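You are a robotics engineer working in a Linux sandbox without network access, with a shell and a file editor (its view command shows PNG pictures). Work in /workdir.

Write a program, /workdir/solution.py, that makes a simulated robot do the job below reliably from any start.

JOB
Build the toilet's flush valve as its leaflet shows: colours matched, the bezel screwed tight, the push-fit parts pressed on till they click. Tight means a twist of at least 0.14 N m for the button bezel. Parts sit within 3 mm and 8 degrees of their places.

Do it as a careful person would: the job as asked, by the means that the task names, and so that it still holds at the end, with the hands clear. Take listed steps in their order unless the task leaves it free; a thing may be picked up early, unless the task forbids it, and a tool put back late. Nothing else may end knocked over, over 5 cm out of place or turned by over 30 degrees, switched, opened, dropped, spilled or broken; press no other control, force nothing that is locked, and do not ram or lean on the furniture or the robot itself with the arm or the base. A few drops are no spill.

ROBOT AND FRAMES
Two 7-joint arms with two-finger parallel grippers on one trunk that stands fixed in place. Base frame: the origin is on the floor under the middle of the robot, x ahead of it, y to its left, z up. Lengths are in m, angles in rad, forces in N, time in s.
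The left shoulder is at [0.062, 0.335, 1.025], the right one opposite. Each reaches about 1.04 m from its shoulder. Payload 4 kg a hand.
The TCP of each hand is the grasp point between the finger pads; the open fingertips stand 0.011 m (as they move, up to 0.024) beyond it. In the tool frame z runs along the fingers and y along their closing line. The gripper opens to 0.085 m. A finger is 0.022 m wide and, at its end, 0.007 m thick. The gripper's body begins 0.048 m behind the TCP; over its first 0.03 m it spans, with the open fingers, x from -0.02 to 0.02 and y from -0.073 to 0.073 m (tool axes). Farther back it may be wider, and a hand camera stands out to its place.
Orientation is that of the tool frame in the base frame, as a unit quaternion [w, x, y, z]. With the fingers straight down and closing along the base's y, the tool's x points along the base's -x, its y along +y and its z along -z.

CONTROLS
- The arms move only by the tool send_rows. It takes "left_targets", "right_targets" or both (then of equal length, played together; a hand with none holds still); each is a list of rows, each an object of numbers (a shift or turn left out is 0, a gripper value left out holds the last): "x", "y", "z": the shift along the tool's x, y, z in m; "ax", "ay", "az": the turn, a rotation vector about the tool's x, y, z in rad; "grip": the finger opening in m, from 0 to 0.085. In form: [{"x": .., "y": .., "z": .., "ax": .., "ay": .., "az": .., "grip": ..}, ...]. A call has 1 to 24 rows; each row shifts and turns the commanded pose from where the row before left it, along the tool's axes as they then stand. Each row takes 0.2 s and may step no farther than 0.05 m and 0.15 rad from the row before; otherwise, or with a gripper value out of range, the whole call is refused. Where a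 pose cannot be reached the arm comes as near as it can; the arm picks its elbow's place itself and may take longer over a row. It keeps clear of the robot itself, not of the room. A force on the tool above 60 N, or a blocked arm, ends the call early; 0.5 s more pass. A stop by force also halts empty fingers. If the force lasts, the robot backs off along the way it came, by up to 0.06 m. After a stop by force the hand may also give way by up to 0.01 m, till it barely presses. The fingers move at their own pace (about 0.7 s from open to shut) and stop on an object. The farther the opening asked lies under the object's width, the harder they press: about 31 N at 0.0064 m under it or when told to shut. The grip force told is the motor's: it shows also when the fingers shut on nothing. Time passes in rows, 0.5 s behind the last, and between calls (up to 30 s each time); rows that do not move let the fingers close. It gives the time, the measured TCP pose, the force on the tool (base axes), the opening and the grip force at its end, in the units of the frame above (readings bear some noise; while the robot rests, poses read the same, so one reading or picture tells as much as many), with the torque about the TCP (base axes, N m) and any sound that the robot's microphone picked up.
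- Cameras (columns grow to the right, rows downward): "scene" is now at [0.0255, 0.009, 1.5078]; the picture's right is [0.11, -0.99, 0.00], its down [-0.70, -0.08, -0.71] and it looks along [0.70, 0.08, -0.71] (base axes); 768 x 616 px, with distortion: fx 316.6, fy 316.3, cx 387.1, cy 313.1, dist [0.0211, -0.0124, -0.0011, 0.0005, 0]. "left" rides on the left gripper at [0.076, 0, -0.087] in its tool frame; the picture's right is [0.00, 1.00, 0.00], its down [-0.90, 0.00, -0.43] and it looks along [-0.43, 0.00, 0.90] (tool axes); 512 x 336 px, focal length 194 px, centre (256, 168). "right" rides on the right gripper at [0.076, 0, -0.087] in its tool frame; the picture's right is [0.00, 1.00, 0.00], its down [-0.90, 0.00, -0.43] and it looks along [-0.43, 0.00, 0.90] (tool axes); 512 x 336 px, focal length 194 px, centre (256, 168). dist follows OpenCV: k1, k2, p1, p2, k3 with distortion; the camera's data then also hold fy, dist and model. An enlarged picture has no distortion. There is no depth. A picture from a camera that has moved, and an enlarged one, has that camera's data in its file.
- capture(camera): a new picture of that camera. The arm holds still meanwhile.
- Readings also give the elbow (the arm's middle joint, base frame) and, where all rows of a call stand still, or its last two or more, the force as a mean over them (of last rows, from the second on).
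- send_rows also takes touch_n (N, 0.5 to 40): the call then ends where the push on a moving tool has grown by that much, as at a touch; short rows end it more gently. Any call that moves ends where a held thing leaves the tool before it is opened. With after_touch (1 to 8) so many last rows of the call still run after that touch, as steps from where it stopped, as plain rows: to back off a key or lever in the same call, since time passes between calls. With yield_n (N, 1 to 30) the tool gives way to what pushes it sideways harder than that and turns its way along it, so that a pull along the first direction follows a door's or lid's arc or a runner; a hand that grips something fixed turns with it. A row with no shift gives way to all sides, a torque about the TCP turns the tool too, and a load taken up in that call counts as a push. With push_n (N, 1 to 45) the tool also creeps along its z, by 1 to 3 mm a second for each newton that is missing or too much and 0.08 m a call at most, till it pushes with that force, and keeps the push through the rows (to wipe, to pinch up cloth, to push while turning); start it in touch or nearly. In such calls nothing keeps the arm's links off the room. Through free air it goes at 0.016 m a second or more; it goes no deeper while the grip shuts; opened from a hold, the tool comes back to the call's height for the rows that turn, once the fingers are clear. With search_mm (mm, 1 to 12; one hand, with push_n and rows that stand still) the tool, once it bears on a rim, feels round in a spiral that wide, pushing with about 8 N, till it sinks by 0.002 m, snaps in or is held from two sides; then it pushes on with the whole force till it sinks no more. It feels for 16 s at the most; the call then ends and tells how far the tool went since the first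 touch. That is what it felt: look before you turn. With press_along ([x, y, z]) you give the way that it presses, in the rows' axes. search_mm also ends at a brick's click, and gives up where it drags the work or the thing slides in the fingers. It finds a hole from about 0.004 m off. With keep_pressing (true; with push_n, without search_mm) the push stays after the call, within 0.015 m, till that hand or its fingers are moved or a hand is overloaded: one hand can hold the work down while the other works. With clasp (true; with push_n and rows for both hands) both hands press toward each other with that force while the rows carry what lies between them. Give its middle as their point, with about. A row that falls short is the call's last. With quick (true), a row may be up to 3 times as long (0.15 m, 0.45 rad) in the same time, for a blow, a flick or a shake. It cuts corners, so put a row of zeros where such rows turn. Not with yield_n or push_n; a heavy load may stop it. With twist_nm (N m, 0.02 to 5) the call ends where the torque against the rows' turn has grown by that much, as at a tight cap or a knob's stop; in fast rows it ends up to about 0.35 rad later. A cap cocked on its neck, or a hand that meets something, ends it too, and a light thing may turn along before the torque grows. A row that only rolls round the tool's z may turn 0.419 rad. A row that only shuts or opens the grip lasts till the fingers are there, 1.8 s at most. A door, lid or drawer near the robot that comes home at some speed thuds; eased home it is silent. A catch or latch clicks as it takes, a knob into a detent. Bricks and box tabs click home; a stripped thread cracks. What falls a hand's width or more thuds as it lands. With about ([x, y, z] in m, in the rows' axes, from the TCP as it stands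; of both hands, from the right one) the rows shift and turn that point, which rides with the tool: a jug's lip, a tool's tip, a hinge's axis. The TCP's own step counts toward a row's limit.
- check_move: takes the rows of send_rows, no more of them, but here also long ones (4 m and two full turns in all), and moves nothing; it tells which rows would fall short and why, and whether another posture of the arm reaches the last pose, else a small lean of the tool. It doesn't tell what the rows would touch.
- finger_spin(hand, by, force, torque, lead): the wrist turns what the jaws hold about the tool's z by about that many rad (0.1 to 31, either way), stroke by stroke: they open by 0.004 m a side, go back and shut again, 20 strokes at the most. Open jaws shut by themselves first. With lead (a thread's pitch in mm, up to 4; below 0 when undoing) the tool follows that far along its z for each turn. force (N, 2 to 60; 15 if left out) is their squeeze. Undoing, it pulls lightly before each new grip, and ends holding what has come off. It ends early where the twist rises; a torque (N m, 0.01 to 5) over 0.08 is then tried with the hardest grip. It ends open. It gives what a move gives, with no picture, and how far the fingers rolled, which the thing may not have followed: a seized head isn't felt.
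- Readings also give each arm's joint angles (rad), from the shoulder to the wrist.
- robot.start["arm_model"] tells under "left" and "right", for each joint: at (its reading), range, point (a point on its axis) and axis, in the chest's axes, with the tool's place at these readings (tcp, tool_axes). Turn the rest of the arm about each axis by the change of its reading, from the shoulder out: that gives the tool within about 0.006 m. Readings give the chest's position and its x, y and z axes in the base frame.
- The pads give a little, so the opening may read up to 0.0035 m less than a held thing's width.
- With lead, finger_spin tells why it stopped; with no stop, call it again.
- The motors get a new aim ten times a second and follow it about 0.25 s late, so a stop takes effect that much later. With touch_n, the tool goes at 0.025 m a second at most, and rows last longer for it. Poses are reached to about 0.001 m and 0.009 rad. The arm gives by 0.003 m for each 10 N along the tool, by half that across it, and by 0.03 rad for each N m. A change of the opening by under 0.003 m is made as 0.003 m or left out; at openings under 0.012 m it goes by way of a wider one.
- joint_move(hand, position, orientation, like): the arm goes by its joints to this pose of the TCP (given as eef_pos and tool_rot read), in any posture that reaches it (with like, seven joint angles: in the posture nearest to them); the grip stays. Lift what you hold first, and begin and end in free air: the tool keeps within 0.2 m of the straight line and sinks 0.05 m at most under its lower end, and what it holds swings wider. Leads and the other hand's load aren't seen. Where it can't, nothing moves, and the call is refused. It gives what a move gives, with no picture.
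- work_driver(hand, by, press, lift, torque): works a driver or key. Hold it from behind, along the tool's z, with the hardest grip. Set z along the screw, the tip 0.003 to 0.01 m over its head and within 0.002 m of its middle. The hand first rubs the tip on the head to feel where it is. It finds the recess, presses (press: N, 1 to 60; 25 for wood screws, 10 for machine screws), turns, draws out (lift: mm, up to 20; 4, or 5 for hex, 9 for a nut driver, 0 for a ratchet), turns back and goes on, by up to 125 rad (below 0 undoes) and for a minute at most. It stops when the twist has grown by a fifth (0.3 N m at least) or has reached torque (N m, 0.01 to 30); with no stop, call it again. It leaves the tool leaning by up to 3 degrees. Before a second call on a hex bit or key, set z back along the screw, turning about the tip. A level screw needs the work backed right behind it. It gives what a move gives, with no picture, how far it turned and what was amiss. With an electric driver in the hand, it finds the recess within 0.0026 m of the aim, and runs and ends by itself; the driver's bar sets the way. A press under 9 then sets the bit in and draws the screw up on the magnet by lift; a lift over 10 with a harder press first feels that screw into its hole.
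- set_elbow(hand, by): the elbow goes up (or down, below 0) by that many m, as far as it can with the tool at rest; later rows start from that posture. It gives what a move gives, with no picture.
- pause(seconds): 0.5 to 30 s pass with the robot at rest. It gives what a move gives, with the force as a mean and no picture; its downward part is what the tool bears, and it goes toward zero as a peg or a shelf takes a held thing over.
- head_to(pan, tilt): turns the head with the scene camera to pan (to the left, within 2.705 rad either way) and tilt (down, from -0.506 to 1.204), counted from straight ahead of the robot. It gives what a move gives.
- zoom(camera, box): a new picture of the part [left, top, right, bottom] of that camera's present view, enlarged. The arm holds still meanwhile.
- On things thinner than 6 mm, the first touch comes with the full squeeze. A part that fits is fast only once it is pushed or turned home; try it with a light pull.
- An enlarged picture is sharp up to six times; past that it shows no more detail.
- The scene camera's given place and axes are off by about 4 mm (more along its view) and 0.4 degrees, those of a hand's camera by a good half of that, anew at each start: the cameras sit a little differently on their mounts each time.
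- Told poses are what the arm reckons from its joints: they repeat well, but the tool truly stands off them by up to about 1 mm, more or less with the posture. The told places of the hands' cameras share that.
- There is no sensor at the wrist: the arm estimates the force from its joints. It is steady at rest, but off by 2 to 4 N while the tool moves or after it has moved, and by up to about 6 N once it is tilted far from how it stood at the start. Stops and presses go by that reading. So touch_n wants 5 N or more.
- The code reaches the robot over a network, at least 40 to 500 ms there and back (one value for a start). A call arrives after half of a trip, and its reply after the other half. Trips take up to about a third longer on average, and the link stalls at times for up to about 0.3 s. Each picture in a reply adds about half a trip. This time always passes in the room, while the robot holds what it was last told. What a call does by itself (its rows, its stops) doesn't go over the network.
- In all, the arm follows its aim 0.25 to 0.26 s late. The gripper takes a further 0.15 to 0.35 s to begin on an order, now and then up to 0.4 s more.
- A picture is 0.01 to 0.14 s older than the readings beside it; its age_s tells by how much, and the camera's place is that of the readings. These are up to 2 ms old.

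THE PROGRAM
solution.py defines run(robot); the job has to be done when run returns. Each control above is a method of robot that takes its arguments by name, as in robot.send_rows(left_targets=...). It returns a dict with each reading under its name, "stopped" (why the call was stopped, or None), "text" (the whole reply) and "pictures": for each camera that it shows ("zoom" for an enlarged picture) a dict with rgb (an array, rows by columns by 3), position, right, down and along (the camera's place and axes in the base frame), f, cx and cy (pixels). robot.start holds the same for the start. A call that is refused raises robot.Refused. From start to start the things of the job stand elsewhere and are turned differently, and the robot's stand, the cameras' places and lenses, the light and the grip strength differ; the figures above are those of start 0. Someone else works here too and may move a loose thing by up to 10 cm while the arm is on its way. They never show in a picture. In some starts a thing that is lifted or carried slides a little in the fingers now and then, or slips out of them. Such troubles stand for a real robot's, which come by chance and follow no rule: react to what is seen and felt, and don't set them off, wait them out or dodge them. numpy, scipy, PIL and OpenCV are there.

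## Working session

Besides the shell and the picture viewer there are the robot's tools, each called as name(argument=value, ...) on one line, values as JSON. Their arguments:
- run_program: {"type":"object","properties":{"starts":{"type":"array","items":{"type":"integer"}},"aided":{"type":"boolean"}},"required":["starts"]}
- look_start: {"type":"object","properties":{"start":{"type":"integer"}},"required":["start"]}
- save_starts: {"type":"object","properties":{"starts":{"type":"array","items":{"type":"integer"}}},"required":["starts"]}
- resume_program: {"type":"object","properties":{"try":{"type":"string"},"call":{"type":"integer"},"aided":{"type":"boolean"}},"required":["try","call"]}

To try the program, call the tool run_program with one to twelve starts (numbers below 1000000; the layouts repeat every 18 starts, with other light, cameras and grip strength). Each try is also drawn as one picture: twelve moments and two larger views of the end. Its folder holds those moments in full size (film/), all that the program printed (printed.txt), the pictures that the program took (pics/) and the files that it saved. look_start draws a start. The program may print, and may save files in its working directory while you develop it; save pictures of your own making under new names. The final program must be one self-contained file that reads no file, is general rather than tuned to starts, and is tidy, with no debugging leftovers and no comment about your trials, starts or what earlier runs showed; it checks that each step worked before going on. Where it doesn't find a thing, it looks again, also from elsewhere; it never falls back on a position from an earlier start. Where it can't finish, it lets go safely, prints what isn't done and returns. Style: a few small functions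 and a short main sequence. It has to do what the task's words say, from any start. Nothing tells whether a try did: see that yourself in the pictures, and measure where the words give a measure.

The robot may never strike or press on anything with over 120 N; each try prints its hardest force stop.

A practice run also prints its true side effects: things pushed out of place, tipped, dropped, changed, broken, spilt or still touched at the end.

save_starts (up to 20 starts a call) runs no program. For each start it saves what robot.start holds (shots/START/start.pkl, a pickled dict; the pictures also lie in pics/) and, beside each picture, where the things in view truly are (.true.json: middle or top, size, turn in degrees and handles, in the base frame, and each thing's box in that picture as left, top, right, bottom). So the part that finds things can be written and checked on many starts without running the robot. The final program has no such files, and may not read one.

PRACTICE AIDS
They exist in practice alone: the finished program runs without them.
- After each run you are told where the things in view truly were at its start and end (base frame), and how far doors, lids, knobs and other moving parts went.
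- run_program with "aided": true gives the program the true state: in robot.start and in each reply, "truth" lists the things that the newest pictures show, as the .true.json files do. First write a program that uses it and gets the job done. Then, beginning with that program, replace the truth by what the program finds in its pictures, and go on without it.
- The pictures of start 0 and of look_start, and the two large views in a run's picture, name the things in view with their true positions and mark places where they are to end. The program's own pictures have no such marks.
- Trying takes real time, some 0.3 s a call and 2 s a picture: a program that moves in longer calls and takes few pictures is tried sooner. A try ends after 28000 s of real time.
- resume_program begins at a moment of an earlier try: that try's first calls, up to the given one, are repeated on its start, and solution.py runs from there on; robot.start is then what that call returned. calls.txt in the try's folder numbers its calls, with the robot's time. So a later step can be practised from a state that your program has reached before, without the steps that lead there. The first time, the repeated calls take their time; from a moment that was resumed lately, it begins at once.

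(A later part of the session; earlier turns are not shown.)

```bash
cd /workdir; cat dev/p/27_find.py dev/p/30_hand.py
```

```text
    def find_standing(self, shapes, floor, yaws, rise):
        guesses = [Thing(shapes, frame(UP * floor, turn(UP * yaw))) for yaw in np.radians(yaws)]
        likely, thing = self.find(guesses, [4, 4, rise, 0, 0, 4])
        if likely < 0.05:
            raise Trouble("the jig and the trays are not all to be seen")
        return thing

    def find_part(self, name, floor, taken):
        """Looks for a part upright first, then on its side or upside down. Gives its likeness and the part."""
        headings, spin, best = np.arange(0, 360, 10), 10 * (name == "head"), (0, None)
        upright = [(way, 0, rise) for way in (headings if spin else [0]) for rise in (1, 4, 8, 13, 18)]
        lying = [(way, 90, rise) for way in headings for rise in (2, 8, 15)]
        inverted = [(0, 180, rise) for rise in (1, 4, 8, 15)]
        askew = [(way, lean, 2) for way in headings for lean in (30, 60, 75, 105, 120)]
        for poses, turns, credit in (upright, [0, 0, spin], 1.15), (lying, [9, 9, 9], 1), \
                (inverted, [0, 0, 0], 0.9), (askew, [9, 9, 9], 0.9):
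            guesses = [resting(SHAPES[name], turn(UP * np.radians(way)) @ turn([0, np.radians(lean), 0]),
                               floor + rise * MM) for way, lean, rise in poses]
            likely, part = self.find(guesses, [3, 3, 4, *turns], taken)
            best = max(best, (likely * credit, part), key=first)
            if best[0] > 0.5:
                break
        return best

    def right_way_round(self, name, part):
        """Settles which end is the top, where the outline does not tell."""
        if name == "cage" and tilt(part.pose) > 1:
            views = self.best_views(part)
            return max(part, part.flipped(), key=lambda way: likeness(Thing(CAGE_WINDOWS, way.pose), views, [part]))
        return part.flipped() if name in EITHER_WAY_UP and part.pose[:3, 2] @ [-0.5, 0, 1] < 0 else part


def resting(shapes, axes, floor):
    thing = Thing(shapes, frame(axes=axes))
    return thing.at(shifted(thing.pose, UP * (floor - thing.cloud().min(0)[2]) - thing.middle * [1, 1, 0]))


# ------------------------------------------------------------------------------------ the hand

def fingertip(opening):
    """How far the fingertips stand beyond the TCP."""
    return np.sqrt(0.0568 ** 2 - (opening / 2 - 0.00544) ** 2) - 0.032


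def hand_blocks(opening):
    """The hand at that opening, in the tool frame."""
    y, z = opening / 2 / MM, fingertip(opening) / MM
    middle = (y + 25 + 62) / 2
    finger = [((-11, y, z - 38), (11, y + 7.5, z)), ((-8, y + 7, z - 44), (8, y + 13.5, z - 6)),
              ((-14, y, z - 52), (14, y + 20, z - 36)), ((-14, y + 15, z - 60), (14, max(y + 33, middle - 6), z - 41)),
              ((-14, y + 19, z - 76), (14, max(y + 31, middle + 7), z - 56)), ((-14, 30, z - 103), (14, 70, z - 74)),
              ((-19, min(y + 1, y / 2 + 8), z - 70), (19, y + 13, z - 52))]
    mirrored = [((x0, -y1, z0), (x1, -y0, z1)) for (x0, y0, z0), (x1, y1, z1) in finger]
    body = [((-19, -32, -102), (19, 32, -48)), ((-38, -24, -200), (38, 24, -100)), ((-26, -38, -200), (26, 38, -100)),
            ((-53, -18, -121), (-30, 18, -81)), ((60, -14, -120), (100, 14, -90)), ((30, -47, -167), (81, 47, -135)),
            ((-45, -45, -360), (45, 45, -200))]
    return [Block(None, *corners) for corners in finger + mirrored + body]


def hand_cloud(width, opening):
    """Points on the hand, all the way from that opening till it grips that width."""
    pads = [block.skin(4 * MM)[0] for block in hand_blocks(width)[0:14:7]]
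    rest = [block.skin(5 * MM if block.high[2] > -0.02 else 11 * MM) for block in hand_blocks(opening)]
    grown = [points + out * 3 * MM * (points[:, 2:] < -0.025) for points, out in rest]
    return np.concatenate(pads + grown).astype(np.float32)


@dataclass
class Grasp:
    """The tool's pose in a part's frame, the width that it grips and how poor a hold that is."""
    tool: np.ndarray
    width: float
    flaw: float


@cache
def grasps(name):
    """All sound ways to hold a part, with the closing line across its axis."""
    body, found = Thing(SHAPES[name], frame()).cloud(2 * MM), []
    for rank, (bottom, top, width) in enumerate(GRIPS[name]):
        tip, blocks = fingertip(width * MM), hand_blocks((width + 2) * MM)
        band = np.outer(np.arange(bottom + 0.25, top, 0.5) * MM, UP)
        for lean in np.arange(-2.4, 2.41, 0.15):
            corner = np.clip(-np.sin(lean) / 0.55, -1, 1)
            heights = np.linspace(bottom - 2, top - 3, 7) + 5 * (abs(lean) > 1.6)
            on_pad = [(8 * corner, 2), (7 * corner, 4.5), (0, 9), (-7 * corner, 2.5)]
            for (x, back), height in itertools.product(on_pad, heights):
                tool = frame(UP * height * MM - aim(0, lean) @ [x * MM, 0, tip - back * MM], aim(0, lean))
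                x, _, z = local(tool, band).T
                depth = np.min([11 * MM - abs(x), tip - z, z - tip + 34 * MM], 0)
                held = 0.5 * ramp(depth, 0, 3 * MM).sum()
                inside = local(tool, body)
                inside = np.concatenate([inside, inside[inside[:, 2] < -0.01] - 5 * MM * UP])
                if held >= 3.5 and not any(block.holds(inside).any() for block in blocks):
                    found.append(Grasp(tool, width * MM, 3 * rank + 6 * max(0, 1 - held / min(top - bottom, 16)) ** 2))
    return found
```

```bash
cd /workdir; cat dev/p/40_arm.py dev/p/50_terrain.py
```

```text
# ------------------------------------------------------------------------------------- the arm

class Link:
    """Calls the robot and listens: clicked tells whether a part was last heard to go home, rather than to come off."""

    def __init__(self, robot):
        self.robot, self.clicked = robot, False

    def __call__(self, control, **arguments):
        try:
            reply = getattr(self.robot, control)(**arguments)
        except self.robot.Refused as refusal:
            raise Trouble(f"the robot refused a call: {refusal}") from refusal
        for sound in re.findall("snap|click|pop", " ".join(re.findall("heard:.*", reply["text"]))):
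            self.clicked = sound != "pop"
        return reply


class Arm:
    """One arm with its gripper and camera."""
    UPPER, LOWER, WRIST = 0.4208, 0.3143, 0.3095

    def __init__(self, link, side):
        self.link, self.side, self.sign = link, side, 1 if side == "left" else -1
        self.shoulder = np.array([0.062, 0.335 * self.sign, 1.025])
        self.reply, self.mount = link("pause", seconds=0.5), np.eye(4)
        self.load, self.width = None, 0.0  # the held part in the tool's frame, and its width
        whole = View(link("capture", camera=side)["pictures"][side], self.mount, None)
        self.camera, self.lens, self.size = np.linalg.inv(self.pose) @ whole.told, whole.lens, whole.size
        self.rest = self.with_eye_at([0.36, 0.42 * self.sign, 1.28], aim(0, 0.5))

    def read(self, name):
        return np.array(self.reply[f"{self.side}_{name}"])

    @property
    def pose(self):
        return frame(self.read("eef_pos"), Rotation.from_quat(np.roll(self.read("tool_rot"), -1)).as_matrix())

    @property
    def opening(self):
        return float(np.clip(self.read("width"), 0, 0.085))

    @property
    def held(self):
        return self.load.at(self.pose @ self.load.pose)

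    def cloud(self):
        """Points on the hand and its load, in the tool's frame."""
        load = [self.load.cloud(3 * MM)] if self.load else []
        return np.concatenate([hand_cloud(self.opening, self.opening), *load], dtype=np.float32)

    def wrist(self, poses):
        return poses[..., :3, 3] - self.WRIST * poses[..., :3, 2] - self.shoulder

    def strain(self, poses):
        """How near each pose is to the arm's limits: 0 in comfort, over 1 out of reach."""
        shape, poses = poses.shape[:-2], poses.reshape(-1, 4, 4)
        wrist = self.wrist(poses)
        far = np.linalg.norm(wrist, axis=-1)
        fold = np.clip((far ** 2 + self.LOWER ** 2 - self.UPPER ** 2) / (2 * far * self.LOWER), -1, 1)
        slope = np.arccos(wrist[:, 2] / far) + np.arccos(fold)
        tool = turn(np.outer(slope, [0, -1, 0])) @ turn(np.outer(-heading(wrist), UP)) @ poses[:, :3, :3]
        swing, bend, roll = heading(tool[:, :, 2]), np.arccos(tool[:, 2, 2].clip(-1, 1)), heading(tool[:, 2] * [1, -1, 0])
        twist = wrap(heading(poses[:, :3, 1] @ turn(-UP * np.pi / 2)) - heading(wrist))
        return np.max([(far - 0.64) / 0.06, (0.38 - far) / 0.06, (bend - 1.7) / 0.25, (0.6 - bend) / 0.3,
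                       (abs(swing) - 1.2) / 0.8, (np.maximum(abs(roll), abs(twist)) - 2.1) / 0.7, 0 * far], 0).reshape(shape)

    def in_reach(self, pose):
        """The pose, shifted level toward or from the shoulder as far as it takes to reach it."""
        wrist = self.wrist(pose)
        near, far = np.sqrt(np.maximum(np.array([0.35, 0.695]) ** 2 - wrist[2] ** 2, 0))
        wrist[2] = 0
        return shifted(pose, unit(wrist) * np.clip(np.linalg.norm(wrist), near, far) - wrist)

    def way(self, goals, step):
        """Poses in short steps from the present one through the goals, the wrist unwinding on the way."""
        poses = [self.pose, *goals]
        stops = np.array([[*pose[:3, 3], *aim_angles(pose[:3, :3])] for pose in poses])
        unwound = heading(self.wrist(np.array(poses)))
        unwound[0] -= self.sign * self.read("joint angles")[6]
        stops[:, 3] = unwound + wrap(stops[:, 3] - unwound)
        way = [stops[0]]
        for here, there in zip(stops, stops[1:]):
            count = max(np.linalg.norm((there - here)[:3]) / step, np.abs(there - here)[3:].sum() / 0.14)
            way.extend(np.linspace(here, there, int(count) + 2)[1:])
        return np.array([frame(stop[:3], aim(*stop[3:])) for stop in way])

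    def send(self, rows, **options):
        """Plays rows; tells whether they ran to their end."""
        for start in range(0, len(rows), 24):
            self.reply = self.link("send_rows", **{f"{self.side}_targets": rows[start:start + 24]}, **options)
            if self.reply["stopped"]:
                return False
        return True

    def follow(self, poses, **options):
        steps = np.linalg.inv(poses[:-1]) @ poses[1:]
        steps = np.hstack([steps[:, :3, 3], Rotation.from_matrix(steps[:, :3, :3]).as_rotvec()])
        return self.send([dict(zip(("x", "y", "z", "ax", "ay", "az"), step)) for step in steps.tolist()], **options)

    def move(self, *goals, step=0.04, **options):
        return self.follow(self.way(goals, step), **options)

    def go(self, *goals, step=0.04):
        arrived = self.move(*goals, step=min(step, 0.025) if self.load else step)
        self.check_grip()
        if not arrived or np.linalg.norm((self.pose - goals[-1])[:3, 3]) > 12 * MM:
            raise Trouble(f"the {self.side} arm did not get there: {self.reply['stopped'] or 'out of reach'}")

    def lower(self, goal, force=6.0):
        """Sinks gently to the goal or to a touch; gives how far over the goal it ends."""
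        self.move(raised(goal, min(12 * MM, self.pose[2, 3] - goal[2, 3])), goal, step=3 * MM, touch_n=force)
        return self.pose[2, 3] - goal[2, 3]

    def press(self, force):
        """Pushes straight down with that force, and eases off again."""
        goal = raised(self.pose, -(force + 8) * MM)
        if self.move(goal, step=2 * MM, touch_n=force):
            self.move(raised(self.pose, self.pose[2, 3] - goal[2, 3]))

    def feel(self):
        """Feels round for the mouth of what the load bears on, and eases off again."""
        self.send([{}] * 4, push_n=10, search_mm=3, press_along=(-self.pose[2, :3]).tolist())
        self.move(raised(self.pose, 8 * MM))

    def grip(self, opening):
        self.send([{"grip": float(np.clip(opening, 0, 0.085))}])

    def close_on(self, part, width):
        self.grip(width - 8 * MM)
        self.load, self.width = part.at(np.linalg.inv(self.pose) @ part.pose), width
        self.check_grip()

    def check_grip(self):
        if self.load and not -4.5 * MM < self.opening - self.width < 3 * MM:
            self.load = None
            raise Trouble("the fingers do not hold it")

    def let_go(self):
        self.grip(self.width + PLAY)
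        self.load = None

    def with_eye_at(self, eye, axes):
        return frame(eye - axes @ self.camera[:3, 3], axes)

    def vantage(self, target, distance, spin, slant):
        """A comfortable pose that shows target; the hand is spun, and slants outward about as much as asked."""
        out = heading(target - self.shoulder)
        slants = np.linspace(-0.3, 0.9, 25)
        poses = np.array([self.with_eye_at(target - distance * axes @ [-0.17, 0, 0.985], axes) for axes in
                          turn(np.outer(slants, [np.sin(out), -np.cos(out), 0])) @ aim(out + spin, 0)])
        return poses[np.argmin(abs(slants - slant) + 3 * self.strain(poses))]

    def zoom(self, middle, height):
        self.reply = self.link("pause", seconds=0.5)
        half = self.size / 2 * np.clip(height / self.size[1], 1 / 6, 1)
        middle = np.clip(middle, half, self.size - half)
        picture = self.link("zoom", camera=self.side, box=[*map(float, middle - half), *map(float, middle + half)])
        return View(picture["pictures"]["zoom"], self.mount, Thing(hand_blocks(self.opening), self.pose))

    def look(self, points, margin=10 * MM):
        """An enlarged picture of these points."""
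        points = local(self.pose @ self.camera, points) @ self.lens.T
        depths = np.maximum(points[:, 2:], 0.05)
        pixels, margin = points[:, :2] / depths, margin * self.lens[0, 0] / depths
        low, high = np.clip([(pixels - margin).min(0), (pixels + margin).max(0)], 0, self.size)
        return self.zoom((low + high) / 2, max((high - low) / self.size) * self.size[1])

    def see_load(self, view):
        """Measures how the load sits between the pads: it may have slid down or swung."""
        axis, across = self.held.pose[:3, 2], self.pose[:3, 1]
        about = frame(self.pose[:3, 3], np.transpose([unit(np.cross(across, axis)), across, axis]))
        about = shifted(about, self.pose[:3, 2] * (fingertip(self.opening) - 9 * MM))
        slides = itertools.product((0, -3, 3), [0], (0, -3, 3, -6, -9, -12), [0], [0], [0])
        guesses = [self.held.moved(np.array(slide) * MM, about) for slide in slides]
        likely, held = best_fit(guesses, view, [2, 1.5, 2, 1, 10, 8 * (len(self.load.shapes) > 2)], about=about)
        if likely < 0.2:
            raise Trouble("it does not show between the fingers")
        self.load = held.at(np.linalg.inv(self.pose) @ held.pose)

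    def overview(self):
        """A wide picture of what lies beyond the fingers."""
        return self.zoom(self.size * [0.5, 0], 0.59 * self.size[1])


# ------------------------------------------------------------------------------------ planning

class Terrain:
    """How high things stand at each spot of a millimetre grid, and how near it is to things of unknown height."""
    LOW, SHAPE = np.array([0.15, -0.75], np.float32), (850, 1500)
    MARGINS = [(1, 0.5), (2.5, 1.5), (6, 2.5), (12, 4)]  # sideways and upward, mm
    WEIGHTS = np.array([10, 1.5, 0.8, 0.5])

    def __init__(self, floor, unknown, things):
        self.floor, points = floor, np.concatenate([thing.cloud(0.9 * MM) for thing in things])
        self.ground = np.float32(floor + 35 * MM * (unknown.ravel() > 12))
        np.maximum.at(self.ground, self.cells(points), np.float32(points[:, 2]))
        self.maps = np.stack([*(cv2.dilate(self.ground.reshape(self.SHAPE), disc(sideways)) + upward * MM
                                for sideways, upward in self.MARGINS), unknown], -1).reshape(-1, 5)

    @classmethod
    def cells(cls, points):
        i, j = (np.clip(((points[..., k] - cls.LOW[k]) / MM).astype(np.int32), 0, cls.SHAPE[k] - 1) for k in (0, 1))
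        return i * cls.SHAPE[1] + j

    @classmethod
    def room(cls, free):
        """How far (mm) each spot is from the nearest that is not free."""
        return cv2.distanceTransform(np.uint8(free).reshape(cls.SHAPE), cv2.DIST_L2, 3)

    @classmethod
    def unknown(cls, known, foreign):
        """How deep (mm) each spot lies in a margin round the foreign things, or well beyond the known ones."""
        bare, beyond = np.ones((2, *cls.SHAPE), np.uint8)
        bare.flat[cls.cells(foreign)] = 0
        spots = np.divmod(cls.cells(np.concatenate([known, known * [0, 1, 1]])), cls.SHAPE[1])
        cv2.fillConvexPoly(beyond, cv2.convexHull(np.transpose(spots[::-1])), 0)
        beyond[:cls.cells(known).min() // cls.SHAPE[1]] = 0
        return np.maximum(cls.room(cls.room(bare) < 13), np.clip(cls.room(beyond) / 8 - 7, 0, 12))

    def depths(self, poses, cloud):
        """For each pose of a cloud: how far it dips under each margin and, last, into the unknown."""
        found = []
        for batch in np.array_split(np.float32(poses), len(poses) // 50 + 1):
            points = cloud @ batch[:, :3, :3].transpose(0, 2, 1) + batch[:, None, :3, 3]
            *heights, unknown = np.moveaxis(self.maps.take(self.cells(points), 0), -1, 0)
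            dips = [height - points[..., 2] for height in heights] + [unknown * (points[..., 2] < self.floor + 0.3)]
            found.append(np.transpose([dip.max(1) for dip in dips]))
        return np.concatenate(found)

    def crowding(self, poses, cloud):
        """For each pose of a cloud: 0 when well clear of everything, about 2 for a near miss, over 10 for a hit."""
        depths = self.depths(poses, cloud)
        return (ramp(depths[:, :4], 0, MM) @ self.WEIGHTS + np.maximum(depths[:, 0], 0) / MM
                + 6 * np.sqrt(depths[:, 4] / 12))

    def clear_over(self, poses, cloud):
        """The poses of a cloud, raised where it is not well over everything."""
        dips = self.depths(poses.reshape(-1, 4, 4), cloud)[:, 3].reshape(poses.shape[:-2])
        return raised(poses, np.maximum(dips + 8 * MM, 0))

    def roomy_spots(self, tray):
        """The two spots on a tray's floor that lie farthest from everything, and from each other."""
        spots = carry(tray.pose, tray.shapes[0].skin(4 * MM)[0] * [1, 1, 0] + 4 * MM * UP)
        room = self.room(self.ground < spots[0, 2] + 3 * MM).flat[self.cells(spots)]
        best = spots[room.argmax()]
        return best, spots[np.minimum(room, np.linalg.norm(spots - best, axis=1) / (2 * MM)).argmax()]

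    def settled(self, thing):
        """The thing at rest on what lies under it, if that is near."""
        cloud = thing.cloud(2 * MM)
        lowest = cloud[cloud[:, 2] < cloud[:, 2].min() + MM]
        drop = np.median(self.ground[self.cells(lowest)]) - cloud[:, 2].min()
        return thing.at(shifted(thing.pose, UP * drop * (-5 * MM < drop < 7 * MM)))


SPINS = np.array([frame(axes=turn(UP * angle)) for angle in np.radians(np.arange(0, 360, 10))])


@dataclass
class Plan:
    """An arm, a grasp, the tool's pose in the part's frame and, if it can't go straight to its seat, a stopover."""
    cost: float
    arm: Arm
    grasp: Grasp
    tool: np.ndarray
    stopover: np.ndarray


def efforts(arms, options, pose, terrain, rise):
    """The cost of holding a part at that pose and of lifting it by rise, for each arm, grasp and spin."""
    tools = pose @ SPINS @ np.array([grasp.tool for grasp in options])[:, None]
    widths, slant = np.array([[grasp.width] for grasp in options]), np.arccos(-tools[..., 2, 2].clip(-1, 1))
    strain = np.array([np.maximum(arm.strain(tools), arm.strain(raised(tools, rise))) for arm in arms])
    sound = (strain < 1) & (slant < 1.3) & (abs(tools[..., 2, 1]) < 0.15)
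    costs = np.where(sound, 4 * strain ** 2 + slant ** 4 + 0.5 * slant ** 2, np.inf)
    for width in np.unique(widths):
        chosen = sound.any(0) & (widths == width)
        costs[:, chosen] += terrain.crowding(tools[chosen], hand_cloud(width, width + PLAY))
    return costs + [[grasp.flaw / 2] for grasp in options]


def best_plan(arms, name, taking, putting, stopover=None):
    """The cheapest grasp for both ends of a carry. Only the head's turn about its axis matters."""
    costs = taking + (putting if name == "head" else putting.min(-1, keepdims=True))
    arm, grasp, spin = np.unravel_index(costs.argmin(), costs.shape)
    grasp = grasps(name)[grasp]
    return Plan(costs.min(), arms[arm], grasp, SPINS[spin] @ grasp.tool, stopover)
```

```bash
cd /workdir; cat dev/p/60_bench.py
```

```text
# ----------------------------------------------------------------------------------- the bench

class Bench:
    """The arms and all that stands on the counter, as last seen."""

    def __init__(self, robot):
        self.link = Link(robot)
        self.arms = [Arm(self.link, side) for side in ("left", "right")]
        self.todo, self.built, self.loose, self.trays, self.missed = list(STEPS), {}, {}, [], []
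        self.rows = itertools.cycle([(0.42, 0.45), (0.56, 0.3), (0.67, 0.35)])
        self.floor = self.unknown = None

    def things(self, *without):
        return [thing for thing in (*self.built.values(), *self.loose.values())
                if not any(thing is other for other in without)]

    def terrain(self, *without):
        return Terrain(self.floor, self.unknown, self.trays + self.things(*without))

    def seat(self, step):
        """The step's part at its place."""
        onto, jig = self.built[step.onto].pose, self.built["jig"].pose
        axes = jig[:3, :3] @ turn(UP * HEAD_LEAD * (step.part == "head"))
        return Thing(SHAPES[step.part], frame(carry(onto, np.array(step.seat) * MM), axes))

    def head_offset(self):
        """How far anticlockwise the head stands on the jig."""
        return wrap(heading(self.built["head"].pose[:3, 0]) - heading(self.built["jig"].pose[:3, 0]))

    def fittings(self):
        """Points on what stands out of the jig's plate."""
        cloud = self.built["jig"].cloud()
        return cloud[cloud[:, 2] > self.floor + 22 * MM]

    def see_jig(self, view, screens=()):
        """Measures where the jig has got to."""
        screens = [*screens, *self.things(self.built["jig"])]
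        likely, jig = best_fit([self.built["jig"]], view, [10, 10, 0, 0, 0, 5], screens)
        if likely < 0.25:
            raise Trouble("the jig is not where it was seen")
        self.move_jig(jig)

    def move_jig(self, jig):
        """Takes note of the jig's new place; what is built on it goes along."""
        change = jig.pose @ np.linalg.inv(self.built["jig"].pose)
        self.built = {name: thing.at(change @ thing.pose) for name, thing in self.built.items()}

    def sweep(self):
        """Wide pictures of the whole counter. The hands stay high and end at rest. No sweep is like the last."""
        views = []
        for arm in self.arms:
            arm.grip(0.085)
            for y, (x, lean) in zip(np.arange(0.03, 0.52, 0.06), self.rows):
                arm.go(arm.with_eye_at([x, y * arm.sign, 1.27], aim(0, lean)))
                views.append(arm.overview())
            arm.go(arm.rest)
            next(self.rows)
        return views

    def get_acquainted(self):
        """Finds the jig, calibrates both hand cameras on it and takes stock."""
        for arm in self.arms:
            arm.go(raised(arm.pose, max(1.17 - arm.pose[2, 3], 0)))
        for arm in self.arms[::-1]:
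            arm.go(arm.with_eye_at([0.44, 0.33 * arm.sign, 1.28], aim(0, 0.5)))
        views, fits = self.sweep(), []
        survey = Survey(views)
        jig = self.built["jig"] = survey.find_standing(JIG, survey.counter(), range(0, 360, 3), 6)
        self.floor = jig.pose[2, 3]
        for arm in self.arms:
            own = [view for view in views if view.mount is arm.mount and view.holds(jig.cloud()).mean() > 0.7]
            for stance in (0.35, -1.3, 0.55), (0.25, -0.8, 0.1), (0.25, 0.8, 0.1), (0.35, 1.3, 0.55), (0.35, 0, 0.9):
                arm.go(arm.vantage(jig.middle, *stance))
                own.append(arm.look(self.fittings()))
            arm.go(arm.rest)
            fits.append(calibrate(jig, own).pose)
        self.built["jig"] = jig.at(frame(np.mean(fits, 0)[:3, 3], turn(UP * heading(np.mean(fits, 0)[:3, 0]))))
        self.floor = self.built["jig"].pose[2, 3]
        self.take_stock(views)

    def find_jig_again(self, views):
        """Finds the jig, with all that is built on it, wherever it stands now."""
        jig, *parts = self.built.values()
        shapes = [shape.placed(np.linalg.inv(jig.pose) @ part.pose) for part in parts for shape in part.shapes]
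        yaws = np.degrees(heading(jig.pose[:3, 0])) + np.arange(-45, 46, 3)
        self.move_jig(Survey(views).find_standing(JIG + shapes, self.floor, yaws, 0))

    def take_stock(self, views):
        """Finds the trays and the loose parts in the views, and where foreign things stand."""
        survey, self.loose = Survey(views, self.built.values()), {}
        mirages = [one for one, other in itertools.combinations(self.missed, 2) if one.apart(other) < 10 * MM]
        self.trays = [survey.find_standing(shapes, self.floor, range(-90, 90, 3), 0) for shapes in TRAYS]
        wanted = [step for step in self.todo if step.name not in self.built]
        for step in sorted(wanted, key=lambda step: -len(Thing(SHAPES[step.part], frame()).cloud())):
            likely, part = survey.find_part(step.part, self.floor, self.things() + mirages)
            if likely > 0.25:
                self.loose[step] = survey.right_way_round(step.part, part)
        known, standing = self.trays + self.things(), [*self.trays, self.built["jig"]]
        foreign = Survey(views, known).foreign(standing, self.floor)
        foreign = foreign[foreign[:, 0] > min(tray.cloud()[:, 0].min() for tray in self.trays)]
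        self.unknown = Terrain.unknown(np.concatenate([thing.cloud() for thing in known]), foreign)
        bare = Terrain(self.floor, self.unknown, standing)
        self.loose = {step: bare.settled(part) for step, part in self.loose.items()}

    def plan(self, step):
        """The best way to carry a step's part to its seat, or first to a spot from where that is easier."""
        if step not in self.loose:
            raise Trouble("it is nowhere to be seen")
        name, part, terrain = step.part, self.loose[step], self.terrain(self.loose[step])
        seat = raised(self.seat(step).pose, step.slides * MM)
        putting = efforts(self.arms, grasps(name), seat, terrain, (step.mouth - step.slides + 30) * MM)
        taking = efforts(self.arms, grasps(name), part.pose, terrain, 0.06)
        direct = best_plan(self.arms, name, taking, putting)
        plans = [(direct.cost, direct)]
        for stopover in self.stopovers(name, part, terrain) if direct.cost > 10 else ():
            there = efforts(self.arms, grasps(name), stopover, terrain, 0.06)
            plan = best_plan(self.arms, name, taking, there, stopover)
            plans.append((plan.cost + best_plan(self.arms, name, there, putting).cost / 2 + 2, plan))
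        cost, plan = min(plans, key=first)
        if not np.isfinite(cost):
            raise Trouble("it is out of reach")
        return plan

    def stopovers(self, name, part, terrain):
        """Poses in which a part may be set down in a tray: standing if it has a foot, lying if it does not stand."""
        yaws = [turn(UP * yaw) for yaw in np.radians(np.arange(0, 360, 45))]
        standing = yaws if name == "head" else [] if "rod" in name else yaws[:1]
        lying = [] if standing and tilt(part.pose) < 0.5 else [yaw @ turn([0, np.pi / 2, 0]) for yaw in yaws]
        spots = itertools.chain(*map(terrain.roomy_spots, self.trays))
        return [shifted(resting(SHAPES[name], axes, 0).pose, spot) for spot in spots for axes in standing + lying]

    def travel(self, arm, goal):
        """Goes to a pose by the lowest way that leads over everything, the other hand being at rest."""
        for other in self.arms:
            if other is not arm and np.linalg.norm((other.pose - other.rest)[:3, 3]) > 0.02:
                self.cross(other, other.rest)
        self.cross(arm, goal)

    def cross(self, arm, goal):
        terrain, cloud, routes = self.terrain(), arm.cloud(), []
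        for rise in np.arange(0, 0.3, 0.02):
            height = max(arm.pose[2, 3], goal[2, 3]) + rise
            up, down = ([arm.in_reach(raised(pose, share * (height - pose[2, 3]))) for share in (0.4, 0.7, 1)]
                        for pose in (arm.pose, goal))
            stops = [*up, *down[::-1], goal]
            way = arm.way(stops, 0.01)
            level = raised(way[way[:, 2, 3] > height - 1e-4], -15 * MM)
            routes.append((terrain.crowding(way, cloud).max() + terrain.crowding(level, cloud).max()
                           + 4 * arm.strain(way).max() ** 2 + 8 * rise, stops))
        arm.go(*min(routes, key=first)[1])
```

```bash
cd /workdir; cat dev/p/70_steps.py
```

```text
# ------------------------------------------------------------------------------------- looking

def viewpoint(bench, arm, poses, thing, spot):
    """Of these poses, raised clear, a near one from which the camera sees much of the thing round that spot."""
    poses = np.array([arm.in_reach(pose) for pose in bench.terrain().clear_over(poses, arm.cloud())])
    seen = []
    for pose in poses:
        screens = [Thing(hand_blocks(arm.opening), pose), *bench.things(thing)]
        screens += [arm.load.at(pose @ arm.load.pose)] if arm.load else []
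        points, _ = thing.edges((pose @ arm.camera)[:3, 3], screens)
        ahead = local(pose @ arm.camera, points)
        shown = (np.abs(ahead[:, :2]) < ahead[:, 2:] * [1.1, 0.7]).all(1)
        seen.append(np.sum(shown * np.exp(-np.linalg.norm(points - spot, axis=1) / 0.015)))
    far = np.linalg.norm((poses @ arm.camera)[:, :3, 3] - spot, axis=1)
    return poses[np.argmax(np.log(np.array(seen) + 0.1) - far / 0.08 - 2 * arm.strain(poses) ** 2)]


def look_over(bench, step, plan, gap):
    """Hovers over a loose part and measures where it is."""
    arm, part = plan.arm, bench.loose[step]
    cloud = hand_cloud(plan.grasp.width, plan.grasp.width + PLAY)
    bench.travel(arm, arm.in_reach(raised(bench.terrain().clear_over(part.pose @ plan.tool, cloud), gap)))
    arm.grip(plan.grasp.width + PLAY)
    view, screens = arm.look(part.cloud(), 14 * MM), bench.things(part)
    spans = [7, 7, 0, 0, 0, 10 * (step.part == "head")] if tilt(part.pose) < 0.01 else [7, 7, 1, 0, 4, 10]
    likely, found = best_fit([part], view, spans, screens, frame(part.middle, turn(UP * heading(part.pose[:3, 2]))))
    if likely < 0.35:
        bench.missed.append(part)
        raise Trouble("it is not where it was seen")
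    bench.loose[step] = found


def line_up(bench, arm, step):
    """Measures the load and what it goes onto in the same pictures. Gives the tool's pose with the part seated."""
    def seated():
        seat = bench.seat(step).pose
        return seat @ best_spin(bench, arm, step, raised(seat, step.slides * MM)) @ np.linalg.inv(arm.load.pose)

    def beside(tool):
        return np.array([shifted(tool, way * unit(np.cross(tool[:3, 1], UP))) for way in np.arange(-0.06, 0.061, 0.015)])

    tool, jig = seated(), bench.built["jig"]
    top = max(thing.cloud()[:, 2].max() for thing in bench.built.values())
    tool = raised(tool, top + 0.02 - carry(tool, arm.cloud())[:, 2].min())
    bench.travel(arm, viewpoint(bench, arm, beside(tool), jig, jig.middle))
    view = arm.look(np.concatenate([arm.held.cloud(), bench.fittings()]))
    arm.see_load(view)
    bench.see_jig(view, [arm.held])
    for _ in range(3):
        onto, mouth = bench.built[step.onto], bench.seat(step).pose[:3, 3] + UP * step.mouth * MM
        bench.travel(arm, viewpoint(bench, arm, beside(raised(seated(), (step.mouth + 10) * MM)), onto, mouth))
        near = onto.cloud()[np.linalg.norm(onto.cloud() - mouth, axis=1) < max(arm.width * 0.7, 0.02)]
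        view = arm.look(np.concatenate([arm.held.cloud(), near]), 6 * MM)
        arm.see_load(view)
        spans = [3, 3, 0, 0, 0, 10 * (step.onto == "head")]
        bench.built[step.onto] = locate(onto, [view], spans, [arm.held, *bench.things(onto)])
        if tilt(arm.held.pose) < 0.05:
            break
    return seated()


def inspect(bench, step):
    """Looks at a step's part from aside. Gives how high over its seat it is."""
    part = bench.built.setdefault(step.name, bench.seat(step))
    arm = min(bench.arms, key=lambda arm: np.linalg.norm(arm.pose[:3, 3] - part.middle))
    top = part.middle * [1, 1, 0] + UP * part.cloud()[:, 2].max()
    axes = arm.pose[:3, :3] if np.linalg.norm(arm.pose[:3, 3] - top) < 0.15 else arm.vantage(top, 0.2, 0, 0.4)[:3, :3]
    poses = np.array([arm.with_eye_at(eye, axes) for eye in top + ring(0.1, 0.15, np.arange(12) * np.pi / 6)])
    try:
        bench.travel(arm, viewpoint(bench, arm, poses, part, top))
        bench.see_jig(arm.look(bench.fittings()))
    finally:
        del bench.built[step.name]
    seat, screens, gap = bench.seat(step), bench.things(), max(3, step.mouth / 8)
    guesses = [seat.at(raised(seat.pose, rise * MM)) for rise in np.arange(0, step.mouth + 1, gap)]
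    view = arm.look(np.concatenate([guesses[0].cloud(), guesses[-1].cloud()]))
    likely, part = best_fit(guesses, view, [1.5, 1.5, gap * 0.7, 3, 3, 15 * (step.part == "head")], screens)
    if likely < 0.35:
        raise Trouble("it is not on the jig")
    rise = part.middle[2] - seat.middle[2]
    bench.built[step.name] = part.at(frame(seat.pose[:3, 3] + UP * rise * (rise > 2 * MM),
                                           turn(UP * heading(part.pose[:3, 0]))))
    return rise


def watch_head(bench, arm, turned, free):
    """Looks at the head through the bezel. While the bezel is free, the head moves only with the jig."""
    head, bezel, jig = (bench.built[name] for name in ("head", "bezel", "jig"))
    view, doubt = arm.look(bezel.cloud(), 6 * MM), 0 if free else turned / 2
    guess = head.at(head.pose @ frame(axes=turn(-UP * doubt)))
    likely, seen = best_fit([guess], view, [4, 4, 0, 0, 0, np.degrees(doubt) + 6], [bezel])
    if likely < 0.3:
        raise Trouble("the head does not show under it")
    change = seen.pose @ np.linalg.inv(head.pose) if free else frame((seen.pose - head.pose)[:3, 3])
    bench.move_jig(jig.at(change @ jig.pose))
    bench.built["head"] = seen


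# ------------------------------------------------------------------------------------ handling

def take(bench, step):
    """Takes up a step's part. Gives the plan by which it is held."""
    for gap in 0.05, 0:
        plan = bench.plan(step)
        look_over(bench, step, plan, gap)
    arm, part = plan.arm, bench.loose[step]
    goal = part.pose @ plan.tool
    arm.go(raised(goal, arm.pose[2, 3] - goal[2, 3] - 3 * MM))
    if arm.lower(goal) > 2.5 * MM:
        raise Trouble("something is in the fingers' way")
    arm.close_on(bench.loose.pop(step), plan.grasp.width)
    arm.go(raised(arm.pose, 0.035), step=0.01)
    return plan


def best_spin(bench, arm, step, pose):
    """The turn about its axis with which the load is best put at that pose."""
    hold = np.linalg.inv(arm.load.pose)
    costs = efforts([arm], [Grasp(hold, arm.width, 0)], pose, bench.terrain(), 0.04)[0, 0]
    costs += 0.3 * Rotation.from_matrix((np.linalg.inv(arm.pose) @ pose @ SPINS @ hold)[:, :3, :3]).magnitude()
    spin = 0 if step.part == "head" else costs.argmin()
    if not np.isfinite(costs[spin]):
        raise Trouble("it sits badly in the fingers")
    return SPINS[spin]


def slide_on(bench, arm, step, seated):
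    """Lowers the load into or over the mouth, trying round it where it does not enter."""
    dip = bench.terrain().depths(seated[None], hand_cloud(arm.width, arm.width + PLAY))[0, 2]
    goal = raised(seated, np.clip(dip + 2 * MM, (8 if step.part == 'bezel' else 1) * MM, step.slides * MM) if step.slides else -2 * MM)
    bench.travel(arm, raised(seated, (step.mouth + 10) * MM))
    for miss in [np.zeros(3), *ring(1.2 * MM, 0, np.arange(6) * np.pi / 3)] if step.slides else [np.zeros(3)]:
        for rise in 7, 4.5, 2:
            arm.go(raised(shifted(seated, miss), (step.mouth + rise) * MM))
        arm.lower(shifted(goal, miss))
        if arm.pose[2, 3] - seated[2, 3] > (step.mouth - 3) * MM and not step.slides:
            arm.feel()
            arm.lower(frame([*arm.pose[:2, 3], goal[2, 3]], goal[:3, :3]))
        arm.check_grip()
        if arm.pose[2, 3] - seated[2, 3] < (step.mouth - 3) * MM:
            return
    raise Trouble("it does not enter")


def withdraw(bench, arm):
    """Raises the hand straight up, till it is over what it held."""
    arm.go(bench.terrain().clear_over(raised(arm.pose, 0.02), arm.cloud()), step=0.015)


def put(bench, arm, step):
    """Puts the load on its seat; a push fit is pressed as hard as the grip allows."""
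    bench.link.clicked = False
    slide_on(bench, arm, step, line_up(bench, arm, step))
    if step.click and not bench.link.clicked:
        arm.press(min(step.click, 14))
    arm.let_go()
    bench.built[step.name] = bench.seat(step)
    withdraw(bench, arm)


def set_down(bench, arm, step, stopover):
    """Leaves the load in a tray."""
    goal = stopover @ best_spin(bench, arm, step, stopover) @ np.linalg.inv(arm.load.pose)
    bench.travel(arm, bench.terrain().clear_over(raised(goal, 0.02), arm.cloud()))
    arm.lower(goal)
    bench.loose[step] = arm.load.at(stopover)
    arm.let_go()
    withdraw(bench, arm)


def press_on_top(bench, step):
    """Presses a part home with the fingertips on its top."""
    part = bench.built[step.name]
    tip, top = fingertip(step.fingers * MM), local(part.pose, part.cloud(2 * MM))[:, 2].max()
    options = [Grasp(frame(UP * (top + 5 * MM) - aim(0, lean) @ [-11 * MM * np.sign(lean), 0, tip], aim(0, lean)),
                     step.fingers * MM, 2 * abs(lean)) for lean in np.arange(-9, 10) / 10]
    costs = efforts(bench.arms, options, part.pose, bench.terrain(part), 0.02)
    arm, grasp, spin = np.unravel_index(costs.argmin(), costs.shape)
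    arm, goal = bench.arms[arm], part.pose @ SPINS[spin] @ options[grasp].tool
    bench.travel(arm, bench.terrain().clear_over(raised(goal, 0.02), arm.cloud()))
    arm.grip(step.fingers * MM)
    arm.go(raised(goal, 8 * MM))
    arm.lower(raised(goal, -10 * MM))
    bench.link.clicked = False
    for force in (0.7 * step.click, step.click) if step.click else (8, 12):
        if not bench.link.clicked:
            arm.press(force)
    withdraw(bench, arm)


def screw_grasp(bench, seat):
    """An arm, and its tool's pose relative to the bezel's seat, from which it can turn by a quarter."""
    options = grasps("bezel")
    costs = efforts(bench.arms, options, seat, bench.terrain(bench.built["bezel"]), 0.04)
    costs = np.max([np.roll(costs, shift, -1) for shift in range(10)], 0)
    costs += [[3 * np.arccos(-grasp.tool[2, 2])] for grasp in options]
    if not np.isfinite(costs.min()):
        raise Trouble("it cannot be turned within reach")
    arm, grasp, spin = np.unravel_index(costs.argmin(), costs.shape)
    return bench.arms[arm], SPINS[spin] @ options[grasp].tool, options[grasp].width


def stroke(bench, arm, hold, free):
    """Turns the gripped bezel by up to a quarter turn. Gives the angle, and whether the bezel is tight.

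    The wrist cannot feel so small a twist. But the head gives way in the cage at well over the twist
    that is asked, so the bezel is tight once the head goes along with it. Past the angle that is
    sure to be free, the hand turns only as far at a time as the head may go.
    """
    done = 0
    while done < np.pi / 2 - 0.07:
        before = bench.head_offset()
        room = (before + HEAD_LIMIT) % (2 * np.pi) - 0.03
        by = min(np.pi / 2 - done, max(free - done, room, 0.07))
        if not arm.follow(arc(hold, 0, by)):
            raise Trouble(f"the hand was stopped: {arm.reply['stopped']}")
        done += by
        watch_head(bench, arm, by, done < free + 0.01)
        if -HEAD_LIMIT < bench.head_offset() < -0.025 and wrap(before - bench.head_offset()) > 0.4 * by:
            return done, True
    return done, False


def arc(hold, begin, end):
    """The tool's poses as it turns clockwise about the z axis."""
    angles = np.linspace(begin, end, int(abs(end - begin) / 0.1) + 2)
    return np.array([frame(axes=turn(-UP * angle)) @ hold for angle in angles])


def screw(bench, step, rise):
    """Screws the bezel tight, bearing down a little so that the jig stands fast."""
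    def over_seat():
        return frame(bench.seat(step).pose[:3, 3] + 3 * MM * UP)

    free = (min(rise, THREAD) - 1.2 * MM) / PITCH * 2 * np.pi
    arm, hold, width = screw_grasp(bench, over_seat())
    bench.travel(arm, raised(over_seat() @ hold, 0.035))
    arm.grip(width + 2 * PLAY)
    arm.lower(over_seat() @ hold)
    for _ in range(24):
        arm.go(over_seat() @ hold)
        arm.grip(width - 8 * MM)
        arm.follow(np.array([hold, raised(hold, -3 * MM)]))
        done, tight = stroke(bench, arm, hold, free)
        arm.grip(width + 2 * PLAY)
        free -= done
        if tight:
            return withdraw(bench, arm)
        arm.go(*over_seat() @ arc(hold, done, 0)[1:])
    raise Trouble("it does not get tight")


# ------------------------------------------------------------------------------------- the job

def fetch(bench, step):
    """Brings a step's part onto its seat, by way of a stopover where no one grip will do."""
    for _ in range(3):
        plan = take(bench, step)
        if plan.stopover is None:
            return put(bench, plan.arm, step)
        set_down(bench, plan.arm, step, plan.stopover)
    raise Trouble("no grip brings it to its seat")


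def do(bench, step):
    """Carries out a step and checks it."""
    if step.name not in bench.built:
        fetch(bench, step)
    rise = inspect(bench, step)
    if step.part == "bezel":
        screw(bench, step, rise)
        rise = inspect(bench, step)
    elif rise > 2 * MM or step.click and not bench.link.clicked:
        press_on_top(bench, step)
        rise = inspect(bench, step)
    if rise > 2 * MM:
        raise Trouble("it is not down on its seat")


def clear_away(bench, step):
    """Leaves in a tray whatever is still held, and brings the hands to rest."""
    for arm in sorted(bench.arms, key=lambda arm: arm.pose[2, 3]):
        if arm.load:
            bench.cross(arm, arm.in_reach(bench.terrain().clear_over(raised(arm.pose, 0.02), arm.cloud())))
            put_back(bench, arm, step)
        arm.grip(arm.opening + PLAY)
        bench.cross(arm, arm.rest)


def put_back(bench, arm, step):
    """Sets the load down wherever that is easiest."""
    terrain, hold = bench.terrain(), Grasp(np.linalg.inv(arm.load.pose), arm.width, 0)
    spots = bench.stopovers(step.part, arm.held, terrain)
    set_down(bench, arm, step, min(spots, key=lambda spot: efforts([arm], [hold], spot, terrain, 0.04).min()))


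def look_again(bench, step):
    """After a mishap: finds the jig and every loose part anew, and sees whether the step's part is on the jig."""
    clear_away(bench, step)
    views = bench.sweep()
    bench.built.pop(step.name, None)
    bench.find_jig_again(views)
    with suppress(Trouble):
        inspect(bench, step)
    bench.take_stock(views)


def persist(bench, step):
    """Tries a step till it has worked, a few times at most."""
    for attempt in range(6):
        try:
            if attempt:
                look_again(bench, step)
            return do(bench, step)
        except Trouble as trouble:
            print(f"{step.name}: {trouble}")
    raise Trouble("too many tries")


def run(robot):
    bench = Bench(robot)
    bench.get_acquainted()
    while bench.todo:
        persist(bench, bench.todo[0])
        bench.todo.pop(0)
    for arm in bench.arms:
        bench.cross(arm, arm.rest)
```

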